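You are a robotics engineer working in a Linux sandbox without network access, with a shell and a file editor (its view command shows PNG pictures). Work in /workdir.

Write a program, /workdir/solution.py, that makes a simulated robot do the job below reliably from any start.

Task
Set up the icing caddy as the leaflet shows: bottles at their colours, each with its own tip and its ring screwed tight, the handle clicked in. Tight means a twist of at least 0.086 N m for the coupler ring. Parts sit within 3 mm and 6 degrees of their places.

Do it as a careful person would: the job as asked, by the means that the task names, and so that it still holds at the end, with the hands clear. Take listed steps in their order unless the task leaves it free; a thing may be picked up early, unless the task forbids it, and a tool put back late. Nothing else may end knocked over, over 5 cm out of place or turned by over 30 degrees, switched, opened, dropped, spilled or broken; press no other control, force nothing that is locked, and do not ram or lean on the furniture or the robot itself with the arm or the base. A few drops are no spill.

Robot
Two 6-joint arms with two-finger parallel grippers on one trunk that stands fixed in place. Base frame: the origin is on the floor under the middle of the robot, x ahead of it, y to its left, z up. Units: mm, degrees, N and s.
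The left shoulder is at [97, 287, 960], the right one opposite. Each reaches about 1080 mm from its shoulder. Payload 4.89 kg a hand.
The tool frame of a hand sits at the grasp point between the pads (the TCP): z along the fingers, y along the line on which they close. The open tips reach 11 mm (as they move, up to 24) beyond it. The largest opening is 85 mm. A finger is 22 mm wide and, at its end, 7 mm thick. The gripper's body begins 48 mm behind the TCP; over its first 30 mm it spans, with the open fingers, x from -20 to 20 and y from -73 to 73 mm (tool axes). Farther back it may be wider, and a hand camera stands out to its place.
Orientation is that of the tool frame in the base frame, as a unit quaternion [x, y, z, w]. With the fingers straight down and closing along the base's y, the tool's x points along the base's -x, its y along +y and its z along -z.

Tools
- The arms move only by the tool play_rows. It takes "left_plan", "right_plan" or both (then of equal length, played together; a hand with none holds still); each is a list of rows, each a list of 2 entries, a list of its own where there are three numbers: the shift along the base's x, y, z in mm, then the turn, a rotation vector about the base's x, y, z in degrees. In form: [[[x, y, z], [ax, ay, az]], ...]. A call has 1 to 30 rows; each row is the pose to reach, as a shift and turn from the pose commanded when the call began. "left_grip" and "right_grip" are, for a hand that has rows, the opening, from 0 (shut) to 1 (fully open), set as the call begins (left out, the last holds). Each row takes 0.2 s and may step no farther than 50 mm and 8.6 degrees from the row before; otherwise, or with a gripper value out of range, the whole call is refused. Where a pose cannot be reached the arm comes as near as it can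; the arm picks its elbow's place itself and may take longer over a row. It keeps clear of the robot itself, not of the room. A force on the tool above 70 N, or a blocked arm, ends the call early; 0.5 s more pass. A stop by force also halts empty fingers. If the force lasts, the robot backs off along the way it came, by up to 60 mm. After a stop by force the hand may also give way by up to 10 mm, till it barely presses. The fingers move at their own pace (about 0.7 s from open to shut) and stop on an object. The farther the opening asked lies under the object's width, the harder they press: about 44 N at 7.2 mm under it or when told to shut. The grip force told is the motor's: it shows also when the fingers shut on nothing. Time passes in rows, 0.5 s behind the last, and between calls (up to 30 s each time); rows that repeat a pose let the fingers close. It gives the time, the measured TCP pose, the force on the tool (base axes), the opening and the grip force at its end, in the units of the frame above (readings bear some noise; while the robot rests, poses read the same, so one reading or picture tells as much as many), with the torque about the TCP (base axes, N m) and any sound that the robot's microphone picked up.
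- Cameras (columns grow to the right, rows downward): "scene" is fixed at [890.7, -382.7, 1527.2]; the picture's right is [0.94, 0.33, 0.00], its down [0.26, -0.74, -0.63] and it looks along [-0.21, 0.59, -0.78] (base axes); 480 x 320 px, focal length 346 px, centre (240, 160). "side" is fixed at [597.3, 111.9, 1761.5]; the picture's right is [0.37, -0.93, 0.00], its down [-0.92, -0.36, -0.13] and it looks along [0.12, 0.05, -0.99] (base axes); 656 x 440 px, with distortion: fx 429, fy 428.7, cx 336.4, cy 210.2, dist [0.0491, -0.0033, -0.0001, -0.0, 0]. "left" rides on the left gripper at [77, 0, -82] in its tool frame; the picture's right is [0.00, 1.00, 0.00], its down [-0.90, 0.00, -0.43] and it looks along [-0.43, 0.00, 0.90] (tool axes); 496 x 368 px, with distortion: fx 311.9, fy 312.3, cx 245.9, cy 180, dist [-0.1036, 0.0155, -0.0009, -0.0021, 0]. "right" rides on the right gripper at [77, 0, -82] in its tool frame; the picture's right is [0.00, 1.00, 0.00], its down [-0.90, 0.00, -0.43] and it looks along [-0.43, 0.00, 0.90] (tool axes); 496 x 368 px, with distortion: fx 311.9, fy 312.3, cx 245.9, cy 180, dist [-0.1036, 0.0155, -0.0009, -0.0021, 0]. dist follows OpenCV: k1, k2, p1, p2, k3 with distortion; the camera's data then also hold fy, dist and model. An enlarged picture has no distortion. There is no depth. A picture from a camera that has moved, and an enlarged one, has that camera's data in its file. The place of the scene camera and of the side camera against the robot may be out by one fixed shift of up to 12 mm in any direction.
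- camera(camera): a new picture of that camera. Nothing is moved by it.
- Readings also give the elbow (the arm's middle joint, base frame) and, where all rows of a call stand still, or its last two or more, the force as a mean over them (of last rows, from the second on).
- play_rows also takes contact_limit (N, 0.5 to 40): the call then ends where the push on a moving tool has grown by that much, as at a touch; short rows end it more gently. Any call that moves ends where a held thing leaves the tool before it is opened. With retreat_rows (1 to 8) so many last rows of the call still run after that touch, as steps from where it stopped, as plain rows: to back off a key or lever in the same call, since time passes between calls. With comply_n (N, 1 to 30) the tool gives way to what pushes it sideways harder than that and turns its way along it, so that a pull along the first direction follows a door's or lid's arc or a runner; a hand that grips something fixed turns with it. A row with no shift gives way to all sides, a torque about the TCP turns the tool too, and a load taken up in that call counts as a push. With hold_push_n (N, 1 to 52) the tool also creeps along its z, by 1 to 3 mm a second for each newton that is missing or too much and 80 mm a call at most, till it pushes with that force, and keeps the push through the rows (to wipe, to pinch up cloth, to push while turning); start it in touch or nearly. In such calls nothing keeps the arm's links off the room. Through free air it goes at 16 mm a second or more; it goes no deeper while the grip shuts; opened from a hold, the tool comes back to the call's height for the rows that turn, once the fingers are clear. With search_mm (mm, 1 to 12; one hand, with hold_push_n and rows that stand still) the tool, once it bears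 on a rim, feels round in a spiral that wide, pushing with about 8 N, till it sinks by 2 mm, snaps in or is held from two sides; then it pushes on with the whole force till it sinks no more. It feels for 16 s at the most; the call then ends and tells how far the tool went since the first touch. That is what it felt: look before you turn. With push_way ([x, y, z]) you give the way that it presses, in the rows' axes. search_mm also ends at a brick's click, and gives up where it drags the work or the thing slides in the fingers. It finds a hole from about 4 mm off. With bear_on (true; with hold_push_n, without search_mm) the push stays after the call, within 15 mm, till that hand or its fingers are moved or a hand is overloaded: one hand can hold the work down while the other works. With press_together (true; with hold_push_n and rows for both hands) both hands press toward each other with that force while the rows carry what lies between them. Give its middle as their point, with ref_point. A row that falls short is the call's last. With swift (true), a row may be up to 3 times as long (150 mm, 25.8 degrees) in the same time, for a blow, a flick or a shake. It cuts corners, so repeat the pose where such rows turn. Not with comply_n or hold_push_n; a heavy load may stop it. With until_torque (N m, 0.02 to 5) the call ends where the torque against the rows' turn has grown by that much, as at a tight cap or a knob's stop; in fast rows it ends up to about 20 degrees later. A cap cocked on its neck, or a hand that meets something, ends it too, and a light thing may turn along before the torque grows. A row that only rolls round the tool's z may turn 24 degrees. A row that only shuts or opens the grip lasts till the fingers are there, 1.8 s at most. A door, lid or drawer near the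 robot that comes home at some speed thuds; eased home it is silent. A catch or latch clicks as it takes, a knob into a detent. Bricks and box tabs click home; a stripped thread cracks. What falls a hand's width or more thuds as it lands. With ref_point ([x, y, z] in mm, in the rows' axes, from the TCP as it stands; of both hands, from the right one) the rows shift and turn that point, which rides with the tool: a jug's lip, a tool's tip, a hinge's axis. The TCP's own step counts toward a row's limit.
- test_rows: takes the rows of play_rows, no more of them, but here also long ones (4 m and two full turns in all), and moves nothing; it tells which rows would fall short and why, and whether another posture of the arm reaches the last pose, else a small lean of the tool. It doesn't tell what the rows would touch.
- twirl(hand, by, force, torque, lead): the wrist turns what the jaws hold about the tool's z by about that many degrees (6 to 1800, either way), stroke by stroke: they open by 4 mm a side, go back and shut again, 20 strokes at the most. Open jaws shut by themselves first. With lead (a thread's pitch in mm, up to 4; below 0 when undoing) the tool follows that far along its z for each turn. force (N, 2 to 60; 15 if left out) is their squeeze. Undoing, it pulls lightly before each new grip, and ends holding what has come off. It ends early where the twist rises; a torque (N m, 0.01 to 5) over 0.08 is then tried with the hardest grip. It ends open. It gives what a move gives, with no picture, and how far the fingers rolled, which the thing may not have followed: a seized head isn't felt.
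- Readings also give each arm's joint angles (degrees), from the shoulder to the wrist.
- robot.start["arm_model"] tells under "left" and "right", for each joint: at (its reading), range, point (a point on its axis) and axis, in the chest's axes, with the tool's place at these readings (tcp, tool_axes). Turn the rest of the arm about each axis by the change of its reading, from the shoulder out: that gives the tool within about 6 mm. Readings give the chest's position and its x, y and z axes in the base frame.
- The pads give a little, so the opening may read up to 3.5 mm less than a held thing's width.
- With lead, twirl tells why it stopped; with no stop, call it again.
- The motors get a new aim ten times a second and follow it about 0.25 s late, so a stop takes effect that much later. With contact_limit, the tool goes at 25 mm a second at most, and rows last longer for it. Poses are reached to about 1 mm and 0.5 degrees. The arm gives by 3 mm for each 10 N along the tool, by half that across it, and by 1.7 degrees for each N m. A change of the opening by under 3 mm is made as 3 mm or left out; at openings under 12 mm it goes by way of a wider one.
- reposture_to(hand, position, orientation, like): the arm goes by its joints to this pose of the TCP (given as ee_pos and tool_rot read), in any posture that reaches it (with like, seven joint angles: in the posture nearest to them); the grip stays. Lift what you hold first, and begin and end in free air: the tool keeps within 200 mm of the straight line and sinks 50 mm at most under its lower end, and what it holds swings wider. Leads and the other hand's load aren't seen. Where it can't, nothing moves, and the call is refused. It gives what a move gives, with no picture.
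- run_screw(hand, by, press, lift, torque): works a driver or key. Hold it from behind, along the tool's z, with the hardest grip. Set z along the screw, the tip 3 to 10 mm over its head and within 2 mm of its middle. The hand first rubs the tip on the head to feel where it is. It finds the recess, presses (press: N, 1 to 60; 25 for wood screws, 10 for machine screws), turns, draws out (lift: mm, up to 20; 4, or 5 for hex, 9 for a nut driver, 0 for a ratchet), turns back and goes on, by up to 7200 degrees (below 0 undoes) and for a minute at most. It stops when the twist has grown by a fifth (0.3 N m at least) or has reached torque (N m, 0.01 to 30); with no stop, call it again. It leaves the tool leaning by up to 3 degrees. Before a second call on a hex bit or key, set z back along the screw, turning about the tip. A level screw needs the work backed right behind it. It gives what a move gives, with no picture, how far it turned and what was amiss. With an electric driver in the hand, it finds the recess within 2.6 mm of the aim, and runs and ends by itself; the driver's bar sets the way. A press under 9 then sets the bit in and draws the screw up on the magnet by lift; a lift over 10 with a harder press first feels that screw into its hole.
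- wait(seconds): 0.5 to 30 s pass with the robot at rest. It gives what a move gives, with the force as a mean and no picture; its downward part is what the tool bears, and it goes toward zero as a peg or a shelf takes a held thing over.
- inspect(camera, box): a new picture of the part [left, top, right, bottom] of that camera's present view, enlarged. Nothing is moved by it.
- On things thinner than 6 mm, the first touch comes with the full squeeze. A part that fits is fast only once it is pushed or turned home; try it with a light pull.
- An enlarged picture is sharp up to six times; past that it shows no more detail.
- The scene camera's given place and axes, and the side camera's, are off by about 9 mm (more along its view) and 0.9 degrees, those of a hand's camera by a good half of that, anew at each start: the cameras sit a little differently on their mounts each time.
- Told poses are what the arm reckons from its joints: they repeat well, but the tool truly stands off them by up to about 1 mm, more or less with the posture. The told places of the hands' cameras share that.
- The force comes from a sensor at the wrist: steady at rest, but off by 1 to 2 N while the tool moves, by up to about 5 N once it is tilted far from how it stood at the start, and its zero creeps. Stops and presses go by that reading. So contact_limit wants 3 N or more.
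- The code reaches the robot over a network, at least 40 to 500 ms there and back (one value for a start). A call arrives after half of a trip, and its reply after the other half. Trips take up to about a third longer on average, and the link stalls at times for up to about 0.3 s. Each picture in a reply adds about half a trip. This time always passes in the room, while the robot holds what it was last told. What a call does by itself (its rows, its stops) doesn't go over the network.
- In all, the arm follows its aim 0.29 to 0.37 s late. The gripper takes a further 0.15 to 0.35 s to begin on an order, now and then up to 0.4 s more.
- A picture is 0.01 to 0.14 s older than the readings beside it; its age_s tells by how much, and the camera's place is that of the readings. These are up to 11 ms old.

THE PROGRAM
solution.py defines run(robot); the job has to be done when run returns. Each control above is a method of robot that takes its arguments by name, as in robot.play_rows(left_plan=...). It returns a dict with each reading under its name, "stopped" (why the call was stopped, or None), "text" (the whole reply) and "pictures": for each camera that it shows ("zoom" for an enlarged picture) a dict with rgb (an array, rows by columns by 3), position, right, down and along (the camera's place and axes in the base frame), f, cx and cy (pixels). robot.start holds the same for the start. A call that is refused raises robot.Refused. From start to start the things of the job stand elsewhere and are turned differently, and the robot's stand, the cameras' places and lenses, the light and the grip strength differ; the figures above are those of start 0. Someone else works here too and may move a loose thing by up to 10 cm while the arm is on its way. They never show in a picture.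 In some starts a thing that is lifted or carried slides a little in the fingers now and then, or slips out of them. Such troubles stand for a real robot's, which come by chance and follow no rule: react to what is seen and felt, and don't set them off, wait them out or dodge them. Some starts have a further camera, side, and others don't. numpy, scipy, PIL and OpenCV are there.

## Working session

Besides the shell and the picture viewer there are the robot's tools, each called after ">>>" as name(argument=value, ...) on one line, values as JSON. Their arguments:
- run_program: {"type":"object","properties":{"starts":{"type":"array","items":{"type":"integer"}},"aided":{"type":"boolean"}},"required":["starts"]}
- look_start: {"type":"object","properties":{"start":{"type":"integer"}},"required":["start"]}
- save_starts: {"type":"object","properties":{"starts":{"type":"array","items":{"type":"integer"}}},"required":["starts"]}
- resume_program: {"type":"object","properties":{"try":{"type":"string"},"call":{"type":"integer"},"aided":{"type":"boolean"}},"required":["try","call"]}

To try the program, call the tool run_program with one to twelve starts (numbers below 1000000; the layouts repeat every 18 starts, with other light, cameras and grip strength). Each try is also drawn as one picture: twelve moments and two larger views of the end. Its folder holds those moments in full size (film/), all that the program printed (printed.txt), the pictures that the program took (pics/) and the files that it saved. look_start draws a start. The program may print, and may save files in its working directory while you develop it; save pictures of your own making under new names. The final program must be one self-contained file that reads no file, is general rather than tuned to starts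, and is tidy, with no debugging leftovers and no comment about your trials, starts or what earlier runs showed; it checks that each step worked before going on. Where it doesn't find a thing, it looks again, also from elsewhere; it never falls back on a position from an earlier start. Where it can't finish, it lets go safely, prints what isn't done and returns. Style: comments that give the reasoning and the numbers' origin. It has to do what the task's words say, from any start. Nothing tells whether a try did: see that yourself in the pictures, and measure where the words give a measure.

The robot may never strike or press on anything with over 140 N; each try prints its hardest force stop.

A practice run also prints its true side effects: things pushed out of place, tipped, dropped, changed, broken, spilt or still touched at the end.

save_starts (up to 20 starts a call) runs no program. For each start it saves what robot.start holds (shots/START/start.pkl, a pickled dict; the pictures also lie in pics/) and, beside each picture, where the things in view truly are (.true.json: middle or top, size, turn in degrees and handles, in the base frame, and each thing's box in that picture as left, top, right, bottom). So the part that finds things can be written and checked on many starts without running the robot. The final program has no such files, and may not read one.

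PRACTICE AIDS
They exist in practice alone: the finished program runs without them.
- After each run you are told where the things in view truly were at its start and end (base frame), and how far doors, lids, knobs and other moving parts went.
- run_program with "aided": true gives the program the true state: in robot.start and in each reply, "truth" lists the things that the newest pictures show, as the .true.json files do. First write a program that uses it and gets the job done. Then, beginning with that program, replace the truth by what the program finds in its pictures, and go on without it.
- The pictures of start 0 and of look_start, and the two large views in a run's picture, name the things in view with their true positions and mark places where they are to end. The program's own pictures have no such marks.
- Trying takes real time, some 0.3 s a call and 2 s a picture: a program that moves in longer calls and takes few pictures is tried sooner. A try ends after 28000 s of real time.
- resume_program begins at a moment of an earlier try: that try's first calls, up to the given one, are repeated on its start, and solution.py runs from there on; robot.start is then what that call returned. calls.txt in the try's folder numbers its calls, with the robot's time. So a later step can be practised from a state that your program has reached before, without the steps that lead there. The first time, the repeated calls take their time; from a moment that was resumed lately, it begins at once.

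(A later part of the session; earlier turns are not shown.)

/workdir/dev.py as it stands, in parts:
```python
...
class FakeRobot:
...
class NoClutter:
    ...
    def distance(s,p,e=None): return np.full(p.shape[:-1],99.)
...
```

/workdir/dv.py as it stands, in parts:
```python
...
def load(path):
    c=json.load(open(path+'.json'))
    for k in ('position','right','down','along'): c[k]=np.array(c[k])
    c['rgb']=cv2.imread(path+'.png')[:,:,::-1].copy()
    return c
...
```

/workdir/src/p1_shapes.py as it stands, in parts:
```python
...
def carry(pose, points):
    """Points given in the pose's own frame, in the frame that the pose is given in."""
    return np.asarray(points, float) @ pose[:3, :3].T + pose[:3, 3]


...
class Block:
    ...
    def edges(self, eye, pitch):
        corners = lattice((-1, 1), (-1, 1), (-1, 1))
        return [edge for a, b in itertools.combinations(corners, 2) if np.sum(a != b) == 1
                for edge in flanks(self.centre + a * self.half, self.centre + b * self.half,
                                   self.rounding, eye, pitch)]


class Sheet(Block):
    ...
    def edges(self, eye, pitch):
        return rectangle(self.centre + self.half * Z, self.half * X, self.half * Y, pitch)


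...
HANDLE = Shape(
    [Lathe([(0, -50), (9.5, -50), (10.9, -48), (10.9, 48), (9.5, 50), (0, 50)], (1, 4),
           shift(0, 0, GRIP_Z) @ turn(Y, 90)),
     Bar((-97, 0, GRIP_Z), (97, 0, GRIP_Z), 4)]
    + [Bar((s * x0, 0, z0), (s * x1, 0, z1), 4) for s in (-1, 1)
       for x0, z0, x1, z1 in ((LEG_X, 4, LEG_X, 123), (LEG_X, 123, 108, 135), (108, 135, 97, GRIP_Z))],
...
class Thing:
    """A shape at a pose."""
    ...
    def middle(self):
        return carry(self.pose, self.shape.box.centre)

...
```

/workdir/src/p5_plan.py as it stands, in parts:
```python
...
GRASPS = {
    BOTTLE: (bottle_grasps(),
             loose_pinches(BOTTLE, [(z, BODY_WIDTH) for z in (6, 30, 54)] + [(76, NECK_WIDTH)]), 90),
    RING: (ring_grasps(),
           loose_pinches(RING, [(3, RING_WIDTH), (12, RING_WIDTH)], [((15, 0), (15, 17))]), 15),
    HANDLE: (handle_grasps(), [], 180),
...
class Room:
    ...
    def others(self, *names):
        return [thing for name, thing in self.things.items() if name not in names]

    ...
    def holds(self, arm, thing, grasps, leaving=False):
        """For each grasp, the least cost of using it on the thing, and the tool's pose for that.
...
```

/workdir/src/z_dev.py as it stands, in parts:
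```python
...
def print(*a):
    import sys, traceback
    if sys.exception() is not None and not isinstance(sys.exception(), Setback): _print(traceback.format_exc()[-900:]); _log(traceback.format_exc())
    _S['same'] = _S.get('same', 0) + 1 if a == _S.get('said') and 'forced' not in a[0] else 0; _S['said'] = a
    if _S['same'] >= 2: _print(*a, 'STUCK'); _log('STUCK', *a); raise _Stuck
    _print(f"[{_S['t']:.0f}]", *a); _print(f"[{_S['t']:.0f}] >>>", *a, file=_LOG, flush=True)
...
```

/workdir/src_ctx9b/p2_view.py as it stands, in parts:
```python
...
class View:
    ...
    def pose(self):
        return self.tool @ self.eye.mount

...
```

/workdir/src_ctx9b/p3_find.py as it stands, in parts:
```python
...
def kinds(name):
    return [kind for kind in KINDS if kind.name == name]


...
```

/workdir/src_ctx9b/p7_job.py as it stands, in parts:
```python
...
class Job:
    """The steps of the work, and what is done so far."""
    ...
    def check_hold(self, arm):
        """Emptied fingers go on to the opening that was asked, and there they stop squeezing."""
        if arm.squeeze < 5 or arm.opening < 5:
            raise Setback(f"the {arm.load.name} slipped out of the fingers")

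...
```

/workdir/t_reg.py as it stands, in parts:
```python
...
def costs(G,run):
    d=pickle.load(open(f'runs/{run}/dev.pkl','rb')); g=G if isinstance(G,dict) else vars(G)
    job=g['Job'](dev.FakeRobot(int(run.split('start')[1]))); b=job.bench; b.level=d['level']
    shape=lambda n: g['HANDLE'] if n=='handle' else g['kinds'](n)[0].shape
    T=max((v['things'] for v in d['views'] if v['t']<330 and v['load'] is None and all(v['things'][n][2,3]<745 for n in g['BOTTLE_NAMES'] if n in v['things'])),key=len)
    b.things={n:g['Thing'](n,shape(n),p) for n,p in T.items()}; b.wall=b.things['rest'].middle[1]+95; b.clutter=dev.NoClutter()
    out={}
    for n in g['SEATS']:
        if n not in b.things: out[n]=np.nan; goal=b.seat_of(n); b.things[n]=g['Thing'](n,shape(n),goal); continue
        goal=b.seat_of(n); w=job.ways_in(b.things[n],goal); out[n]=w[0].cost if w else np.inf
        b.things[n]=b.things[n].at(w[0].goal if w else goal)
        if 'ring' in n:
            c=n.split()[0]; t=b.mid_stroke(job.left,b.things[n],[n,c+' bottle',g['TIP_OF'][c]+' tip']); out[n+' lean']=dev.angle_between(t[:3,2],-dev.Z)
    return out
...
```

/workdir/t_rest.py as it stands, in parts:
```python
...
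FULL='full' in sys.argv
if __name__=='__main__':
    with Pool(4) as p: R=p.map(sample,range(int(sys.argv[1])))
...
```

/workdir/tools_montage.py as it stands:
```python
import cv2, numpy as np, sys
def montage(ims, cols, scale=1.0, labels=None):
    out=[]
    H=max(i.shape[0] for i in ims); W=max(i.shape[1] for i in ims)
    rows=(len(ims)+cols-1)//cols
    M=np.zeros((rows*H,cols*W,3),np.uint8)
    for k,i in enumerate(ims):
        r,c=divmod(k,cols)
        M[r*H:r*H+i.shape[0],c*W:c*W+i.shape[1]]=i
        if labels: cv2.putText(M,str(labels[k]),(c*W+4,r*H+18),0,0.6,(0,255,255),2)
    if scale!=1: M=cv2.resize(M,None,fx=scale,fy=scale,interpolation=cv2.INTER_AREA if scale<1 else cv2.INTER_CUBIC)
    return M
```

>>> run_program(starts=[487,488,489,490], aided=true)

```text
start 487: the program ran to its end; ended at 1146 s after 445 calls; force stops 0; side effects: none; picture: runs/043_start487/film.png
truly, at the start (base frame, mm): pink icing bottle middle [846.0, 372.0, 785.0], turned 104.0 degrees; silver icing tip middle [973.0, 75.0, 757.0], turned 96.0 degrees; green icing bottle middle [747.0, 357.0, 785.0], turned -132.0 degrees; gold icing tip middle [1017.0, -40.0, 757.0], turned -146.0 degrees; blue icing bottle middle [946.0, 310.0, 785.0], turned 79.0 degrees; black icing tip middle [925.0, 161.0, 757.0], turned -38.0 degrees; coupler ring middle [785.0, 7.0, 748.0], turned -118.0 degrees; coupler ring middle [704.0, 29.0, 748.0], turned -10.0 degrees; coupler ring middle [667.0, -81.0, 748.0], turned -114.0 degrees; caddy handle middle [824.0, 447.0, 819.0], turned 2.0 degrees; lid middle [419.0, 661.0, 1115.0], turned 9.0 degrees; glass storage jar middle [419.0, 661.0, 1030.0], turned 9.0 degrees; second golden syrup bottle flip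 lid middle [278.0, 632.0, 1119.0], turned to -0.0 degrees (shut 0.0, open 150.0); golden syrup bottle middle [278.0, 633.0, 1031.0], turned -1.0 degrees; tape spool middle [808.0, -372.0, 825.0], turned 155.0 degrees; empty core middle [808.0, -372.0, 824.0], turned 108.0 degrees
truly, at the end (base frame, mm): pink icing bottle middle [836.0, 266.0, 797.0], turned 0.0 degrees; silver icing tip middle [901.0, 89.0, 747.0], turned -63.0 degrees; green icing bottle middle [835.0, 200.0, 797.0], turned -180.0 degrees; gold icing tip middle [835.0, 200.0, 851.0], turned -50.0 degrees; blue icing bottle middle [836.0, 134.0, 797.0], turned 90.0 degrees; black icing tip middle [836.0, 133.0, 851.0], turned 79.0 degrees; coupler ring middle [785.0, 7.0, 748.0], turned -118.0 degrees; coupler ring middle [704.0, 29.0, 748.0], turned -10.0 degrees; coupler ring middle [667.0, -81.0, 748.0], turned -114.0 degrees; caddy handle middle [824.0, 447.0, 819.0], turned 2.0 degrees; nozzle stand middle [856.0, -25.0, 751.0], turned -90.0 degrees; icing caddy middle [836.0, 200.0, 760.0], turned -90.0 degrees; leaflet middle [1119.0, 244.0, 873.0], turned -91.0 degrees; handle rest middle [824.0, 447.0, 757.0], turned -88.0 degrees; tape spool middle [808.0, -372.0, 825.0], turned 155.0 degrees; empty core middle [808.0, -372.0, 824.0], turned 108.0 degrees
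truly, parts that move: second golden syrup bottle flip lid turns from 0 (shut) to 150 (open) degrees: -0 at the start, -0 to -0 on the way, -0 at the end
[278] Setback: forced drop.
[439] Setback: forced drop.
[596] Setback: forced drop.
[933] Setback: no hand can get at the silver tip.
[1036] Setback: no hand can get at the silver tip.
Setback: no hand can get at the silver tip. STUCK

start 488: the program ran to its end; ended at 1515 s after 580 calls; force stops 0; side effects: none; picture: runs/043_start488/film.png
truly, at the start (base frame, mm): pink icing bottle middle [766.0, 373.0, 785.0], turned -60.0 degrees; silver icing tip middle [728.0, 66.0, 757.0], turned -107.0 degrees; green icing bottle middle [788.0, 476.0, 785.0], turned -70.0 degrees; gold icing tip middle [982.0, -26.0, 748.0], turned 51.0 degrees; blue icing bottle middle [982.0, 451.0, 785.0], turned -63.0 degrees; black icing tip middle [945.0, 100.0, 767.0], turned 155.0 degrees; coupler ring middle [758.0, 248.0, 748.0], turned 155.0 degrees; coupler ring middle [754.0, 170.0, 748.0], turned 175.0 degrees; coupler ring middle [793.0, 3.0, 748.0], turned -142.0 degrees; caddy handle middle [867.0, 579.0, 819.0], turned -5.0 degrees; glass storage jar middle [469.0, 761.0, 1030.0], turned 9.0 degrees; golden syrup bottle middle [328.0, 733.0, 1031.0], turned -1.0 degrees; tape spool middle [858.0, -272.0, 825.0], turned 155.0 degrees; empty core middle [858.0, -272.0, 824.0], turned 108.0 degrees
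truly, at the end (base frame, mm): pink icing bottle middle [886.0, 366.0, 797.0], turned -90.0 degrees; silver icing tip middle [886.0, 366.0, 851.0], turned 76.0 degrees; green icing bottle middle [886.0, 301.0, 797.0], turned 0.0 degrees; gold icing tip middle [982.0, -26.0, 748.0], turned 51.0 degrees; blue icing bottle middle [887.0, 234.0, 797.0], turned -90.0 degrees; black icing tip middle [886.0, 234.0, 851.0], turned -57.0 degrees; coupler ring middle [758.0, 248.0, 748.0], turned 155.0 degrees; coupler ring middle [754.0, 170.0, 748.0], turned 175.0 degrees; coupler ring middle [793.0, 3.0, 748.0], turned -142.0 degrees; caddy handle middle [867.0, 579.0, 819.0], turned -5.0 degrees; nozzle stand middle [937.0, 60.0, 751.0], turned -82.0 degrees; tape spool middle [858.0, -272.0, 825.0], turned 155.0 degrees; empty core middle [858.0, -272.0, 824.0], turned 108.0 degrees; icing caddy middle [886.0, 300.0, 760.0], turned -90.0 degrees; wide tape dispenser middle [826.0, -289.0, 797.0], turned -90.0 degrees; leaflet middle [1143.0, 350.0, 873.0], turned -87.0 degrees
[281] Setback: forced drop.
[500] Setback: forced drop.
[1319] Setback: no hand can get at the gold tip.
[1417] Setback: no hand can get at the gold tip.
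Setback: no hand can get at the gold tip. STUCK

start 489: the program ran to its end; ended at 2191 s after 786 calls; force stops 0; side effects: none; picture: runs/043_start489/film.png
truly, at the start (base frame, mm): pink icing bottle middle [825.0, 374.0, 785.0], turned -2.0 degrees; silver icing tip middle [987.0, -42.0, 767.0], turned -86.0 degrees; green icing bottle middle [823.0, 201.0, 785.0], turned -173.0 degrees; gold icing tip middle [921.0, -132.0, 757.0], turned -44.0 degrees; blue icing bottle middle [965.0, 385.0, 785.0], turned -48.0 degrees; black icing tip middle [983.0, 8.0, 767.0], turned -86.0 degrees; coupler ring middle [846.0, 73.0, 748.0], turned -100.0 degrees; coupler ring middle [882.0, -21.0, 748.0], turned -72.0 degrees; coupler ring middle [781.0, -80.0, 748.0], turned -165.0 degrees; caddy handle middle [966.0, 473.0, 819.0], turned 2.0 degrees; glass storage jar middle [519.0, 661.0, 1030.0], turned 9.0 degrees
truly, at the end (base frame, mm): pink icing bottle middle [937.0, 266.0, 797.0], turned -90.0 degrees; silver icing tip middle [1084.0, 26.0, 747.0], turned -133.0 degrees; green icing bottle middle [936.0, 199.0, 797.0], turned 90.0 degrees; gold icing tip middle [936.0, 199.0, 851.0], turned 1.0 degrees; blue icing bottle middle [937.0, 135.0, 797.0], turned -90.0 degrees; black icing tip middle [968.0, -7.0, 758.0], turned 30.0 degrees; coupler ring middle [846.0, 73.0, 748.0], turned -100.0 degrees; coupler ring middle [882.0, -21.0, 748.0], turned -72.0 degrees; coupler ring middle [781.0, -80.0, 748.0], turned -165.0 degrees; caddy handle middle [966.0, 473.0, 819.0], turned 2.0 degrees; handle rest middle [966.0, 473.0, 757.0], turned -88.0 degrees; glass storage jar middle [519.0, 661.0, 1030.0], turned 9.0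 degrees; icing caddy middle [936.0, 200.0, 760.0], turned -90.0 degrees
[289] Setback: forced drop.
[512] Setback: forced drop.
[882] Setback: forced drop.
[1638] Setback: no hand can get at the black tip.
[1907] Setback: no hand can get at the black tip.
Setback: no hand can get at the black tip. STUCK

start 490: the program ran to its end; ended at 5076 s after 1622 calls; force stops 0; side effects: ib tip1 on the floor; picture: runs/043_start490/film.png
truly, at the start (base frame, mm): pink icing bottle middle [859.0, 442.0, 785.0], turned -115.0 degrees; silver icing tip middle [844.0, 25.0, 767.0], turned -93.0 degrees; green icing bottle middle [678.0, 342.0, 785.0], turned 125.0 degrees; gold icing tip middle [928.0, 12.0, 757.0], turned 25.0 degrees; blue icing bottle middle [1030.0, 441.0, 785.0], turned 154.0 degrees; black icing tip middle [908.0, 180.0, 757.0], turned 11.0 degrees; coupler ring middle [686.0, 122.0, 748.0], turned -82.0 degrees; coupler ring middle [742.0, 33.0, 748.0], turned 21.0 degrees; coupler ring middle [666.0, -23.0, 748.0], turned 56.0 degrees; caddy handle middle [809.0, 531.0, 819.0], turned 5.0 degrees; lid middle [419.0, 711.0, 1115.0], turned 9.0 degrees; glass storage jar middle [419.0, 711.0, 1030.0], turned 9.0 degrees; golden syrup bottle middle [278.0, 683.0, 1031.0], turned -1.0 degrees
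truly, at the end (base frame, mm): pink icing bottle middle [837.0, 316.0, 797.0], turned 180.0 degrees; silver icing tip middle [849.0, 107.0, 753.0], turned 130.0 degrees; green icing bottle middle [836.0, 249.0, 797.0], turned 0.0 degrees; gold icing tip middle [469.0, 256.0, 8.0], turned -22.0 degrees; blue icing bottle middle [836.0, 184.0, 797.0], turned 90.0 degrees; black icing tip middle [836.0, 184.0, 851.0], turned -47.0 degrees; coupler ring middle [686.0, 122.0, 748.0], turned -82.0 degrees; coupler ring middle [742.0, 33.0, 748.0], turned 21.0 degrees; coupler ring middle [666.0, -23.0, 748.0], turned 56.0 degrees; caddy handle middle [809.0, 531.0, 819.0], turned 5.0 degrees; handle rest middle [809.0, 531.0, 757.0], turned -85.0 degrees; icing caddy middle [836.0, 250.0, 760.0], turned -90.0 degrees; glass storage jar middle [419.0, 711.0, 1030.0], turned 9.0 degrees; lid middle [419.0, 711.0, 1115.0], turned 9.0 degrees
[296] Setback: forced drop.
[708] Setback: forced drop.
[1056] Setback: forced drop.
[1618] Setback: the silver tip isn't in sight.
[2192] Setback: no hand can get at the silver tip.
[2769] Setback: the silver tip isn't in sight.
[3341] Setback: no hand can get at the silver tip.
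[3904] Setback: the silver tip isn't in sight.
[4491] Setback: the silver tip isn't in sight.
Setback: the silver tip isn't in sight. STUCK
```

```bash
cd /workdir && for s in 487 488 489 490; do echo == $s; grep -E "LOOSE|TAKE|>>>|FORCED|in hand|lowered|tumble|LOST" runs/043_start$s/log.txt | grep -v bottle | cut -c1-190 | awk 'f||/FORCED/{f=1;print}' | head -34; done
```

```text
== 487
[275] FORCED DROP black tip [838.2 134.2 923.8]
[278] >>> Setback: forced drop.
[343]   tumble black tip seed [835. 134. 851.] -> [835.7 133.4 850.8] tilt 0 score 0.64 #26 TRUE [836.0, 133.0, 851.0] 0
[416] TAKE silver tip left cost 6.4 open 32 lean 20 yaw 0 -> lean 20 yaw -1 [835.7 265.7 833.6]
[436] FORCED DROP silver tip [900.3 164.4 902.4]
[439] >>> Setback: forced drop.
[573] TAKE gold tip right cost 29.1 open 32 lean 30 yaw 45 -> lean 30 yaw 15 [758.  -84.  739.6]
[593] FORCED DROP gold tip [979.5 -52.6 834.1]
[596] >>> Setback: forced drop.
[717] LOOSE gold tip width 37.9 line [0.  4.4 9. ] slope -0.04 lean 18
[717] TAKE gold tip right cost 70.7 open 47.87994192181398 lean 18 yaw 59 -> lean 18 yaw 110 [681.9 147.9 750.9]
[750]   in hand gold tip d [ 0. -0.  0.] turn [ 0. -0.  0.] m 0.44->0.44 w 37.6 g 21.1 #52 TRUE d [ 0.1  0.1 -0.6] tilt 100 (believed 100)
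[762]   lowered 0.2
[890] TAKE gold tip left cost 9.1 open 32 lean 59 yaw -135 -> lean 40 yaw -27 [835.5 199.9 833.4]
[918]   in hand gold tip d [-0.  0.  0.] turn [0. 0. 0.] m 0.45->0.45 w 16.0 g 20.4 #61 TRUE d [-0.6  0.2 -0.2] tilt 1 (believed 0)
[930]   lowered -0.2
[933] >>> Setback: no hand can get at the silver tip.
[1036] >>> Setback: no hand can get at the silver tip.
== 488
[278] FORCED DROP black tip [891.1 212.7 914.2]
[281] >>> Setback: forced drop.
[383]   close black tip [982.  -26.7 748.1] tilt 102 edges 0.46 colour 0.34 MISTAKEN
[393]   close black tip [728.3  65.6 757.6] tilt 0 edges 0.33 colour 0.32 MISTAKEN
[402]   close black tip [636.2 421.8 748.1] tilt 102 edges 0.13 colour 0.17 MISTAKEN
[410]   close black tip [752.4 644.3 748.1] tilt 102 edges 0.12 colour 0.26 MISTAKEN
[468]   tumble black tip seed [934. 136. 765.] -> [938.9 127.5 757.8] tilt 100 score 0.50 #43 TRUE [939.0, 128.0, 757.0] 100
[468] TAKE silver tip left cost 5.4 open 32 lean 12 yaw -15 -> lean 12 yaw 0 [887.  366.  834.4]
[497] FORCED DROP silver tip [722.8  66.6 834. ]
[500] >>> Setback: forced drop.
[616]   close black tip [570.6 443.7 748.1] tilt 102 edges 0.14 colour 0.29 MISTAKEN
[627]   close black tip [647.  255.2 748.1] tilt 102 edges 0.14 colour 0.30 MISTAKEN
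[637]   close black tip [614.8 425.1 748.1] tilt 102 edges 0.13 colour 0.48 MISTAKEN
[646]   close black tip [982.4 -26.  748.1] tilt 102 edges 0.47 colour 0.30 MISTAKEN
[669]   MISTAKEN silver tip
[680]   close silver tip [938.8 127.4 757.4] tilt 105 edges 0.34 colour 0.46 MISTAKEN
[690]   MISTAKEN silver tip
[710]   tumble black tip seed [934. 136. 765.] -> [938.8 127.5 758. ] tilt 100 score 0.50 #67 TRUE [939.0, 128.0, 757.0] 100
[740]   tumble silver tip seed [794. 164. 757.] -> [789.2 154.9 747.8] tilt 105 score 0.38 #69 TRUE [789.0, 155.0, 747.0] 105
[740] LOOSE black tip width 37.2 line [0.  4.  9.1] slope 0.05 lean 15
[740] TAKE black tip left cost 80.6 open 47.16180835212409 lean 15 yaw -135 -> lean 14 yaw 65 [849.7  72.3 751.8]
[782]   in hand black tip d [0. 0. 0.] turn [ 0. -0. -0.] m 0.54->0.54 w 37.2 g 21.1 #72 TRUE d [-0.1  0.   1.1] tilt 102 (believed 102)
[794]   lowered 0.2
[920] TAKE black tip left cost 12.9 open 32 lean 52 yaw 136 -> lean 50 yaw 15 [886.3 233.5 834.2]
[950]   in hand black tip d [-0. -0.  0.] turn [0. 0. 0.] m 0.40->0.40 w 15.9 g 16.8 #83 TRUE d [ 1.2  0.5 -0.4] tilt 1 (believed 0)
[962]   lowered 1.1
[965] LOOSE silver tip width 36.4 line [0.  3.6 9.3] slope 0.01 lean 7
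[965] TAKE silver tip left cost 267.8 open 46.40054944640259 lean 7 yaw 130 -> lean 7 yaw 75 [854.4  84.  751.7]
[990]   in hand silver tip d [ 0. -0. -0.] turn [ 0. -0. -0.] m 0.42->0.42 w 36.3 g 20.6 #87 TRUE d [-0.2  0.4  1.1] tilt 105 (believed 105)
[1002]   lowered -0.4
[1113] TAKE silver tip left cost 25.6 open 30 lean 24 yaw -0 -> lean 61 yaw -135 [753.9  79.9 744.4]
[1154]   in hand silver tip d [ 0.  0. -0.] turn [-0.  0.  0.] m 0.47->0.47 w 21.6 g 21.5 #96 TRUE d [-0.8 -0.1 -0.1] tilt 20 (believed 20)
[1166]   lowered -1.0
[1281] TAKE silver tip left cost 5.4 open 32 lean 12 yaw -15 -> lean 12 yaw 0 [887.2 366.  834.5]
== 489
[286] FORCED DROP black tip [928.5 123.4 919.2]
[289] >>> Setback: forced drop.
[393]   close black tip [ 920.9 -132.4  756.6] tilt 0 edges 0.46 colour 0.25 MISTAKEN
[418]   close black tip [806.1 541.8 747.2] tilt 102 edges 0.20 colour 0.13 MISTAKEN
[428]   close black tip [616.3 341.6 747.2] tilt 102 edges 0.12 colour 0.22 MISTAKEN
[482]   tumble black tip seed [970. -12. 764.] -> [968.   -6.8 756.9] tilt 102 score 0.60 #43 TRUE [968.0, -7.0, 758.0] 102
[482] TAKE silver tip left cost 16.2 open 32 lean 30 yaw -45 -> lean 30 yaw -15 [936.6 266.  833.6]
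[509] FORCED DROP silver tip [956.2  97.  900.5]
[512] >>> Setback: forced drop.
[624]   MISTAKEN silver tip
[637]   close silver tip [ 685.6 -218.1  746.4] tilt 105 edges 0.14 colour 0.56 MISTAKEN
[656]   close silver tip [ 853.9 -199.2  746.4] tilt 105 edges 0.15 colour 0.00 MISTAKEN
[682]   tumble silver tip seed [978. -16. 756.] -> [968.3  -6.7 757.3] tilt 101 score 0.37 #61 TRUE [1084.0, 26.0, 747.0] 105
[682]   MISTAKEN silver tip
[703]   tumble silver tip seed [ 898. -128.  788.] -> [ 917.2 -119.2  772.1] tilt 47 score 0.14 #63 TRUE [1084.0, 26.0, 747.0] 105
[724]   tumble silver tip seed [937. 135. 851.] -> [931.1 138.3 827.8] tilt 114 score 0.15 #65 TRUE [1084.0, 26.0, 747.0] 105
[746]   tumble silver tip seed [937. 266. 851.] -> [922.3 268.3 834.1] tilt 118 score 0.07 #67 TRUE [1084.0, 26.0, 747.0] 105
[768]   tumble silver tip seed [937. 200. 851.] -> [929.7 200.9 830.3] tilt 118 score 0.13 #69 TRUE [1084.0, 26.0, 747.0] 105
[786]   tumble silver tip seed [822. 512. 772.] -> [830.7 511.6 758.2] tilt 90 score 0.15 #71 TRUE [1084.0, 26.0, 747.0] 105
[808]   tumble silver tip seed [ 910. -160.  780.] -> [ 907.5 -154.6  759.3] tilt 74 score 0.12 #73 TRUE [1084.0, 26.0, 747.0] 105
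[831]   tumble silver tip seed [894. 476. 860.] -> [883.3 462.5 880.7] tilt 105 score 0.11 #75 TRUE [1084.0, 26.0, 747.0] 105
[850]   tumble silver tip seed [842. 496. 860.] -> [827.4 508.1 853.8] tilt 76 score 0.09 #77 TRUE [1084.0, 26.0, 747.0] 105
[850] LOST silver tip [([1084.0, 26.0, 747.0], 105)]
[850] TAKE gold tip left cost 6.8 open 32 lean 30 yaw -30 -> lean 30 yaw -15 [936.9 199.7 833.6]
[879] FORCED DROP gold tip [914.7 -40.5 858.1]
[882] >>> Setback: forced drop.
[1014]   close silver tip [968.4  -7.  756.4] tilt 105 edges 0.54 colour 0.54 MISTAKEN
[1058]   tumble silver tip seed [978. -16. 756.] -> [968.1  -6.7 757.1] tilt 101 score 0.35 #97 TRUE [1084.0, 26.0, 747.0] 105
[1058]   MISTAKEN silver tip
[1078]   tumble silver tip seed [854. 520. 764.] -> [864.9 502.8 774.4] tilt 123 score 0.14 #99 TRUE [1084.0, 26.0, 747.0] 105
[1099]   tumble silver tip seed [937. 135. 851.] -> [930.9 138.5 828. ] tilt 114 score 0.15 #101 TRUE [1084.0, 26.0, 747.0] 105
[1121]   tumble silver tip seed [937. 266. 851.] -> [922.6 268.4 834.9] tilt 120 score 0.09 #103 TRUE [1084.0, 26.0, 747.0] 105
[1141]   tumble silver tip seed [937. 200. 851.] -> [929.9 198.1 828.1] tilt 114 score 0.14 #105 TRUE [1084.0, 26.0, 747.0] 105
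[1159]   tumble silver tip seed [822. 516. 772.] -> [840.2 517.1 754.4] tilt 33 score 0.11 #107 TRUE [1084.0, 26.0, 747.0] 105
== 490
[293] FORCED DROP black tip [886.2 181.3 894.7]
[296] >>> Setback: forced drop.
[404]   close black tip [583.2 364.2 747.8] tilt 102 edges 0.18 colour 0.41 MISTAKEN
[444]   close black tip [711.4 592.7 747.8] tilt 102 edges 0.14 colour 0.14 MISTAKEN
[497]   tumble black tip seed [774. 576. 772.] -> [771.  575.  767.3] tilt 74 score 0.12 #43 TRUE [869.0, 175.0, 797.0] 0
[516]   tumble black tip seed [686. 544. 828.] -> [704.9 559.5 821. ] tilt 12 score 0.13 #45 TRUE [869.0, 175.0, 797.0] 0
[543]   tumble black tip seed [836. 184. 851.] -> [828.3 173.2 843.2] tilt 106 score 0.03 #47 TRUE [869.0, 175.0, 797.0] 0
[569]   tumble black tip seed [837. 316. 851.] -> [837.4 305.5 831.2] tilt 86 score 0.07 #49 TRUE [869.0, 175.0, 797.0] 0
[594]   tumble black tip seed [837. 250. 851.] -> [829.7 241.3 834.9] tilt 59 score 0.07 #51 TRUE [869.0, 175.0, 797.0] 0
[614]   tumble black tip seed [778. 504. 860.] -> [770.8 504.4 866.5] tilt 101 score 0.12 #53 TRUE [869.0, 175.0, 797.0] 0
[640]   tumble black tip seed [874. 176. 804.] -> [869.6 175.  797.1] tilt 0 score 0.56 #55 TRUE [869.0, 175.0, 797.0] 0
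[640] TAKE black tip left cost 15.2 open 32 lean 6 yaw -0 -> lean 6 yaw -10 [836.  184.  834.1]
[668]   in hand black tip d [-0. -0. -0.] turn [ 0. -0. -0.] m 0.49->0.49 w 17.2 g 24.1 #58 TRUE d [-0.6  0.1  0. ] tilt 0 (believed 0)
[681]   lowered 0.0
[685] TAKE silver tip left cost 9.0 open 32 lean 12 yaw -30 -> lean 12 yaw -0 [836.6 315.7 834.1]
[705] FORCED DROP silver tip [836.3 142.7 928.2]
[708] >>> Setback: forced drop.
[821]   close silver tip [852.1 112.1 757.1] tilt 105 edges 0.40 colour 0.35 MISTAKEN
[883]   tumble silver tip seed [842.  96. 772.] -> [849.6 107.4 753.6] tilt 133 score 0.35 #79 TRUE [849.0, 107.0, 753.0] 133
[907]   tumble silver tip seed [670. 520. 812.] -> [671.  512.5 791.5] tilt 120 score 0.15 #81 TRUE [849.0, 107.0, 753.0] 133
[932]   tumble silver tip seed [837. 316. 851.] -> [831.9 321.3 834.3] tilt 117 score 0.11 #83 TRUE [849.0, 107.0, 753.0] 133
[958]   tumble silver tip seed [837. 249. 851.] -> [830.5 258.  833.8] tilt 71 score 0.10 #85 TRUE [849.0, 107.0, 753.0] 133
[975]   tumble silver tip seed [966. 560. 772.] -> [949.8 539.3 777.3] tilt 99 score 0.21 #87 TRUE [849.0, 107.0, 753.0] 133
[994]   tumble silver tip seed [762. 576. 764.] -> [746.1 564.3 766.2] tilt 63 score 0.13 #89 TRUE [849.0, 107.0, 753.0] 133
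[1023]   tumble silver tip seed [710. 140. 756.] -> [687.5 122.5 738.4] tilt 171 score 0.37 #91 TRUE [849.0, 107.0, 753.0] 133
[1023] TAKE gold tip left cost 5.7 open 32 lean 20 yaw -15 -> lean 20 yaw -14 [836.9 249.4 834.3]
[1052] FORCED DROP gold tip [893.7  84.5 929.9]
[1056] >>> Setback: forced drop.
[1156]   close gold tip [564.2 436.4 748.7] tilt 99 edges 0.13 colour 0.00 MISTAKEN
[1223]   close silver tip [ 676.8 -149.9  747.1] tilt 105 edges 0.14 colour 0.00 MISTAKEN
[1274]   tumble gold tip seed [786. 516. 860.] -> [798.1 534.9 855. ] tilt 72 score 0.08 #117 TRUE [469.0, 256.0, 8.0] 100
[1292]   tumble gold tip seed [770. 572. 788.] -> [772.2 574.7 770.4] tilt 72 score 0.12 #119 TRUE [469.0, 256.0, 8.0] 100
[1317]   tumble gold tip seed [837. 316. 851.] -> [836.6 305.  830.9] tilt 89 score 0.08 #121 TRUE [469.0, 256.0, 8.0] 100
[1343]   tumble gold tip seed [837. 250. 851.] -> [829.4 230.4 841.7] tilt 90 score 0.07 #123 TRUE [469.0, 256.0, 8.0] 100
```

```bash
cd /workdir && for d in runs/03[89]_* runs/042_*; do echo "$(basename $d): $(grep -h Setback $d/printed.txt | sed 's/Setback: the //; s/ out of the fingers//' | cut -c1-50 | uniq -c | sed 's/^ *//' | tr '\n' '|' | cut -c1-260)"; done; cat slips.py | head -30
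```

```text
038_start432: 
038_start433: 1 left arm was stopped: stopped in row 8 (left hand)|1 right arm was stopped: stopped in row 8 (right han|22 Setback: no hand can get at the gold tip.|
038_start434: 1 fingers didn't close on the silver tip.|1 left arm was stopped: stopped in row 5 (left hand)|
038_start435: 1 left arm was stopped: stopped in row 8 (left hand)|
038_start436: 
038_start437: 
039_start433: 
039_start451: 1 left arm was stopped: stopped in row 6 (left hand)|1 left arm was stopped: stopped in row 5 (left hand)|1 left arm was stopped: stopped in row 8 (left hand)|
039_start452: 
039_start453: 
039_start458: 1 fingers didn't close on the blue ring.|
039_start462: 1 silver tip isn't where it was.|
042_start504: 
042_start505: 1 left arm was stopped: stopped in row 5 (left hand)|1 left arm was stopped: stopped in row 4 (left hand)|1 fingers didn't close on the gold tip.|
042_start506: 1 left arm was stopped: stopped in row 6 (left hand)|1 gold tip slipped.|22 Setback: no hand can get at the gold tip.|
042_start507: 1 blue bottle slipped.|
042_start508: 1 left arm was stopped: stopped in row 13 (left hand|1 blue bottle didn't go into its place.|1 left arm was stopped: stopped in row 6 (left hand)|1 left arm was stopped: stopped in row 5 (left hand)|1 pink ring isn't where it was.|
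042_start509: 1 blue bottle slipped.|1 left arm was stopped: stopped in row 10 (left hand|
import sys,glob,re
for pat in sys.argv[1:]:
  for f in sorted(glob.glob(f'runs/{pat}*/log.txt')):
    take=None; out=[]
    for l in open(f):
        m=re.match(r'\[(\d+)\] TAKE (\w+ ?\w*) (left|right).*lean (\d+) yaw \S+ ->',l)
        if m: take=(int(m.group(1)),m.group(2),m.group(4)); tg=None
        m=re.match(r'\[(\d+)\]   refit (\w+ ?\w*) d',l)
        if m and take and m.group(2)==take[1] and tg is None: tg=int(m.group(1))
        if 'left the tool' in l or 'slipped' in l:
            t=int(re.match(r'\[(\d+)\]',l).group(1)); p=re.search(r'[lr] \[([^\]]*)\]',l)
            if 'left the tool' in l and p: out.append(f"{take[1]} +{t-(tg or take[0])}s at {[round(float(x)) for x in p.group(1).split()]}")
    if out: print(f.split('/')[1],'; '.join(out))
```

```bash
cd /workdir && cat dev.py && cat > t_stuck.py <<'E'
from dev import *
def stuck(run,name,which=-1):
    d=pickle.load(open(f'runs/{run}/dev.pkl','rb'))
    job=Job(FakeRobot(int(run.split('start')[1]))); b=job.bench; b.level=d['level']
    V=[v for v in d['views'] if name in v['things'] and len(v['things'])>=12 and np.abs(v['things'][name][:3,:3]-np.eye(3)).max()>1e-6]
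    T=V[which]['things']
    b.things={n:Thing(n,HANDLE if n=='handle' else kinds(n)[0].shape,p) for n,p in T.items()}
    b.wall=b.things['rest'].middle[1]+95; b.clutter=NoClutter()
    b.ground=np.vstack([carry(t.pose,t.shape.bounds)[:,:2] for t in b.others('leaflet')])
    return job,b,b.things[name]
if __name__=='__main__':
  for run,name in [('043_start487','silver tip'),('043_start489','black tip'),('043_start490','silver tip')]:
    job,b,t=stuck(run,name); print(run,name,t.middle,t.tilt,t.pose[:3,2],{o.name:round(o.distance(carry(t.pose,t.shape.edges(1000*X)[0])).min(),1) for o in b.others(name) if o.distance(t.middle[None])[0]<40})
    for arm in (job.left,job.right): print('  ',arm.side,[int(np.isfinite(b.holds(arm,t,GRASPS[t.shape][k])[0]).sum()) for k in (0,1)])
E
python t_stuck.py; grep -E "^\[[0-9]+\]  +(caddy|survey)" runs/043_start489/log.txt | tail -1
```

```text
import glob,pickle,sys,time
exec(''.join(open(f).read() for f in sorted(glob.glob('/workdir/src/p*.py'))))
from tools_montage import montage
np.set_printoptions(precision=2,suppress=True,linewidth=220)
def mkview(d,eye):
    c=d['cam']; Rc=np.c_[c['right'],c['down'],c['along']]; u,_,vt=np.linalg.svd(Rc)
    tool=frame(u@vt@NOMINAL_MOUNT[:3,:3].T,d['p'])
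    v=View(c,tool,d['w'],eye); v.tag=d['tag']; return v
def loadset(s):
    D,T=pickle.load(open(f'/workdir/data/{s}.pkl','rb')); eye=Eye()
    V=[mkview(d,eye) for d in D]
    eye.grey=np.median(np.vstack([v.rgb[20:200,60:-60].reshape(-1,3) for v in V if v.tag=='survey']),0)
    return V,T,eye
def draw(view,things,scale=1,others=()):
    im=np.clip(view.rgb/view.eye.grey*95,0,255).astype(np.uint8)[:,:,::-1]
    im=cv2.resize(im,None,fx=scale,fy=scale,interpolation=cv2.INTER_CUBIC).copy()
    for t in things:
        p,n=seen_edges(t,view,[o for o in list(things)+list(others) if o is not t])
        for u in view.project(p): cv2.circle(im,tuple(((u+.5)*scale*8-4).astype(int)),6,(0,0,255),-1,cv2.LINE_AA,3)
    m=cv2.resize(view.mask(),None,fx=scale,fy=scale,interpolation=cv2.INTER_NEAREST).astype(np.uint8)
    cv2.drawContours(im,cv2.findContours(m,cv2.RETR_LIST,cv2.CHAIN_APPROX_NONE)[0],-1,(0,255,0),1)
    return im
def calibrated(s):
    import os
    V,T,eye=loadset(s); S=[v for v in V if v.tag=='survey']; A=[v for v in V if v.tag in('survey','calib','calibz')]
    calibrate_on_fingers(S); c=np.array(T['icing caddy']['centre'])
    cad=calibrate_on_thing(Thing('caddy',CADDY,shift(c-[0,0,20])@turn(Z,90)),A,S)
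    return V,T,eye,cad
def truth_thing(name,t,off=np.zeros(3)):
    c=np.array(t['centre'])+off; R=turn(Z,t['yaw'])
    if 'tip' in name: sh=TIPS[name.split()[0]]
    elif 'ring' in name: sh=RING
    elif 'icing bottle' in name: sh=BOTTLE
    elif name=='nozzle stand': sh=RACK
    elif name=='handle rest': sh=REST; R=turn(Z,t['yaw']+90)
    elif name=='caddy handle': sh=HANDLE
    elif name=='icing caddy': sh=CADDY; R=turn(Z,t['yaw']+180)
    else: return None
    if sh in (RING,BOTTLE,HANDLE): c=c+[0,0,.5]
    return Thing(name,sh,shift(c)@R@shift(-sh.box.centre))
def quick(s):
    V,T,eye=loadset(s); m,cp=pickle.load(open('/workdir/data/mounts.pkl','rb'))[s]; eye.mount=m; eye.calibrated=True
    off=cp[:3,3]+[0,0,20]-T['icing caddy']['centre']
    return V,T,eye,Thing('caddy',CADDY,cp),off
ALL=list(range(18,36))+[36,41,43]
TN={'caddy':'icing caddy','rack':'nozzle stand','rest':'handle rest','ring':'coupler ring','handle':'caddy handle'}
def truths(T,name):
    n=TN.get(name) or name.replace(' ',' icing ')
    return [t for k,t in T.items() if k.startswith(n)]
SHAPE_OF=lambda n: HANDLE if n=='handle' else kinds(n)[0].shape
class FakeRobot:
    def __init__(s,k=0): s.start=pickle.load(open(f'/workdir/shots/{k%18}/start.pkl','rb'))
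class NoClutter:
    name='clutter'
    def distance(s,p,e=None): return np.full(p.shape[:-1],99.)
def loadrun(run):
    run=sorted(glob.glob(f'/workdir/runs/{run}*'))[-1]; d=pickle.load(open(run+'/dev.pkl','rb')); eyes={}
    for side,(m,g) in d['eyes'].items():
        e=eyes[side]=Eye(); e.mount,e.grey,e.calibrated=m,g,True
    V=[]
    for v in d['views']:
        v['pic']['rgb']=cv2.imdecode(v['pic']['rgb'],1); w=View(v['pic'],v['tool'],v['opening'],eyes[v['side']])
        w.t=v['t']; w.side_ok=v['side']=='left'; w.things={n:Thing(n,SHAPE_OF(n),p) for n,p in v['things'].items()}; w.truth=v.get('truth')
        w.load=v['load'] and Thing(v['load'][0],SHAPE_OF(v['load'][0]),v['load'][1]); V.append(w)
    job=Job(FakeRobot(int(run.split('start')[1]))); job.left.eye,job.right.eye=eyes['left'],eyes['right']
    b=job.bench; b.level=d['level']; b.things=dict(V[-1].things); b.clutter=NoClutter()
    b.wall=b.things['rest'].middle[1]+95 if 'rest' in b.things else 600
    return V,job
def close_cases(pat='*'):
    for f in sorted(glob.glob(f'/workdir/data/close_{pat}.pkl')):
        L,eyes,level=pickle.load(open(f,'rb'))
        for t,name,vs in L:
            V=[]
            for v in vs:
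                e=Eye(); e.mount,e.grey=eyes[v['side']]; e.calibrated=True
                pic=dict(v['pic'],rgb=cv2.imdecode(v['pic']['rgb'],1)); V.append(View(pic,v['tool'],v['opening'],e))
            things={n:Thing(n,SHAPE_OF(n),p) for n,p in vs[0]['things'].items()}; seed=things.pop(name)
            key='ring' if 'ring' in name else name.replace(' ',' icing ')
            tr=[x for x in vs[-1]['truth'] if key in x['name'] and np.linalg.norm(x['centre']-seed.middle)<25]
            yield f.split('close_')[1][:-4]+f'@{t}',name,seed,V,things,level,(tr[0] if tr else None)
def prep(run,t=1e9):
    """the bench as it was believed at the end of the last survey before t, with clutter"""
    V,job=loadrun(run); b=job.bench
    W=[v for v in V if v.dist is not None and v.load is None and v.opening>80 and v.side_ok and v.t<=t][-9:]
    b.things=dict([v for v in V if v.t<=t][-1].things); b.wall=b.things['rest'].middle[1]+95
    first=[v for v in V if 'handle' in v.things][0].things
    b.ground=np.vstack([carry(x.pose,x.shape.bounds)[:,:2] for n,x in first.items() if n!='leaflet' and 'tip' not in n])
    ov=Overview(W,*SEARCH_AREA); b.clutter=Clutter(ov.without([x for x in b.others() if "tip" not in x.name]),b.level,b.things["leaflet"].middle[0])
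    return V,job,b,W,ov
def stray_cases():
    for f in sorted(glob.glob('/workdir/runs/02[1-9]_*/samples.pkl')):
        d=pickle.load(open(f,'rb')); e=Eye(); (e.mount,e.grey),e.calibrated=d['eye'],True
        for k,s in enumerate(d['samples']):
            V=[View(dict(v['pic'],rgb=cv2.imdecode(v['pic']['rgb'],1)),v['tool'],v['opening'],e) for v in s['views']]
            things={n:Thing(n,SHAPE_OF(n),p) for n,p in s['views'][0]['things'].items()}
            yield f.split('/')[3][4:]+f'#{k}',s,V,things,d
def tipcase(r):
    e=Eye(); e.mount,e.grey=r['eye']; e.calibrated=True
    V=[View(dict(v['pic'],rgb=cv2.imdecode(v['pic']['rgb'],1)),v['tool'],v['opening'],e) for v in r['views']]
    return V,{n:Thing(n,SHAPE_OF(n),p) for n,p in r['things'].items()}
043_start487 silver tip [896.06  99.81 746.45] 104.71965971749324 [ 0.95 -0.17 -0.25] {'caddy': np.float64(-0.8)}
   left [0, 1]
   right [0, 0]
043_start489 black tip [1084.68   26.39  747.19] 102.31849857885283 [ 0.73 -0.65 -0.21] {'leaflet': np.float64(12.7)}
   left [0, 0]
   right [0, 0]
043_start490 silver tip [600.2   11.63 747.08] 104.71965971749324 [ 0.24  0.94 -0.25] {}
   left [97, 124]
   right [98, 124]
[2190]       caddy [936. 200. 760.]; leaflet [1201.  214.  864.]; rest [966. 474. 757.]; rack [987. -42. 751.]; handle [966. 473. 819.]; pink ring [846.  73. 748.]; green ring [781. -80. 748.]; blue ring [882. -20. 748.]; black tip [1085.   26.  747.] tilt 102
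```

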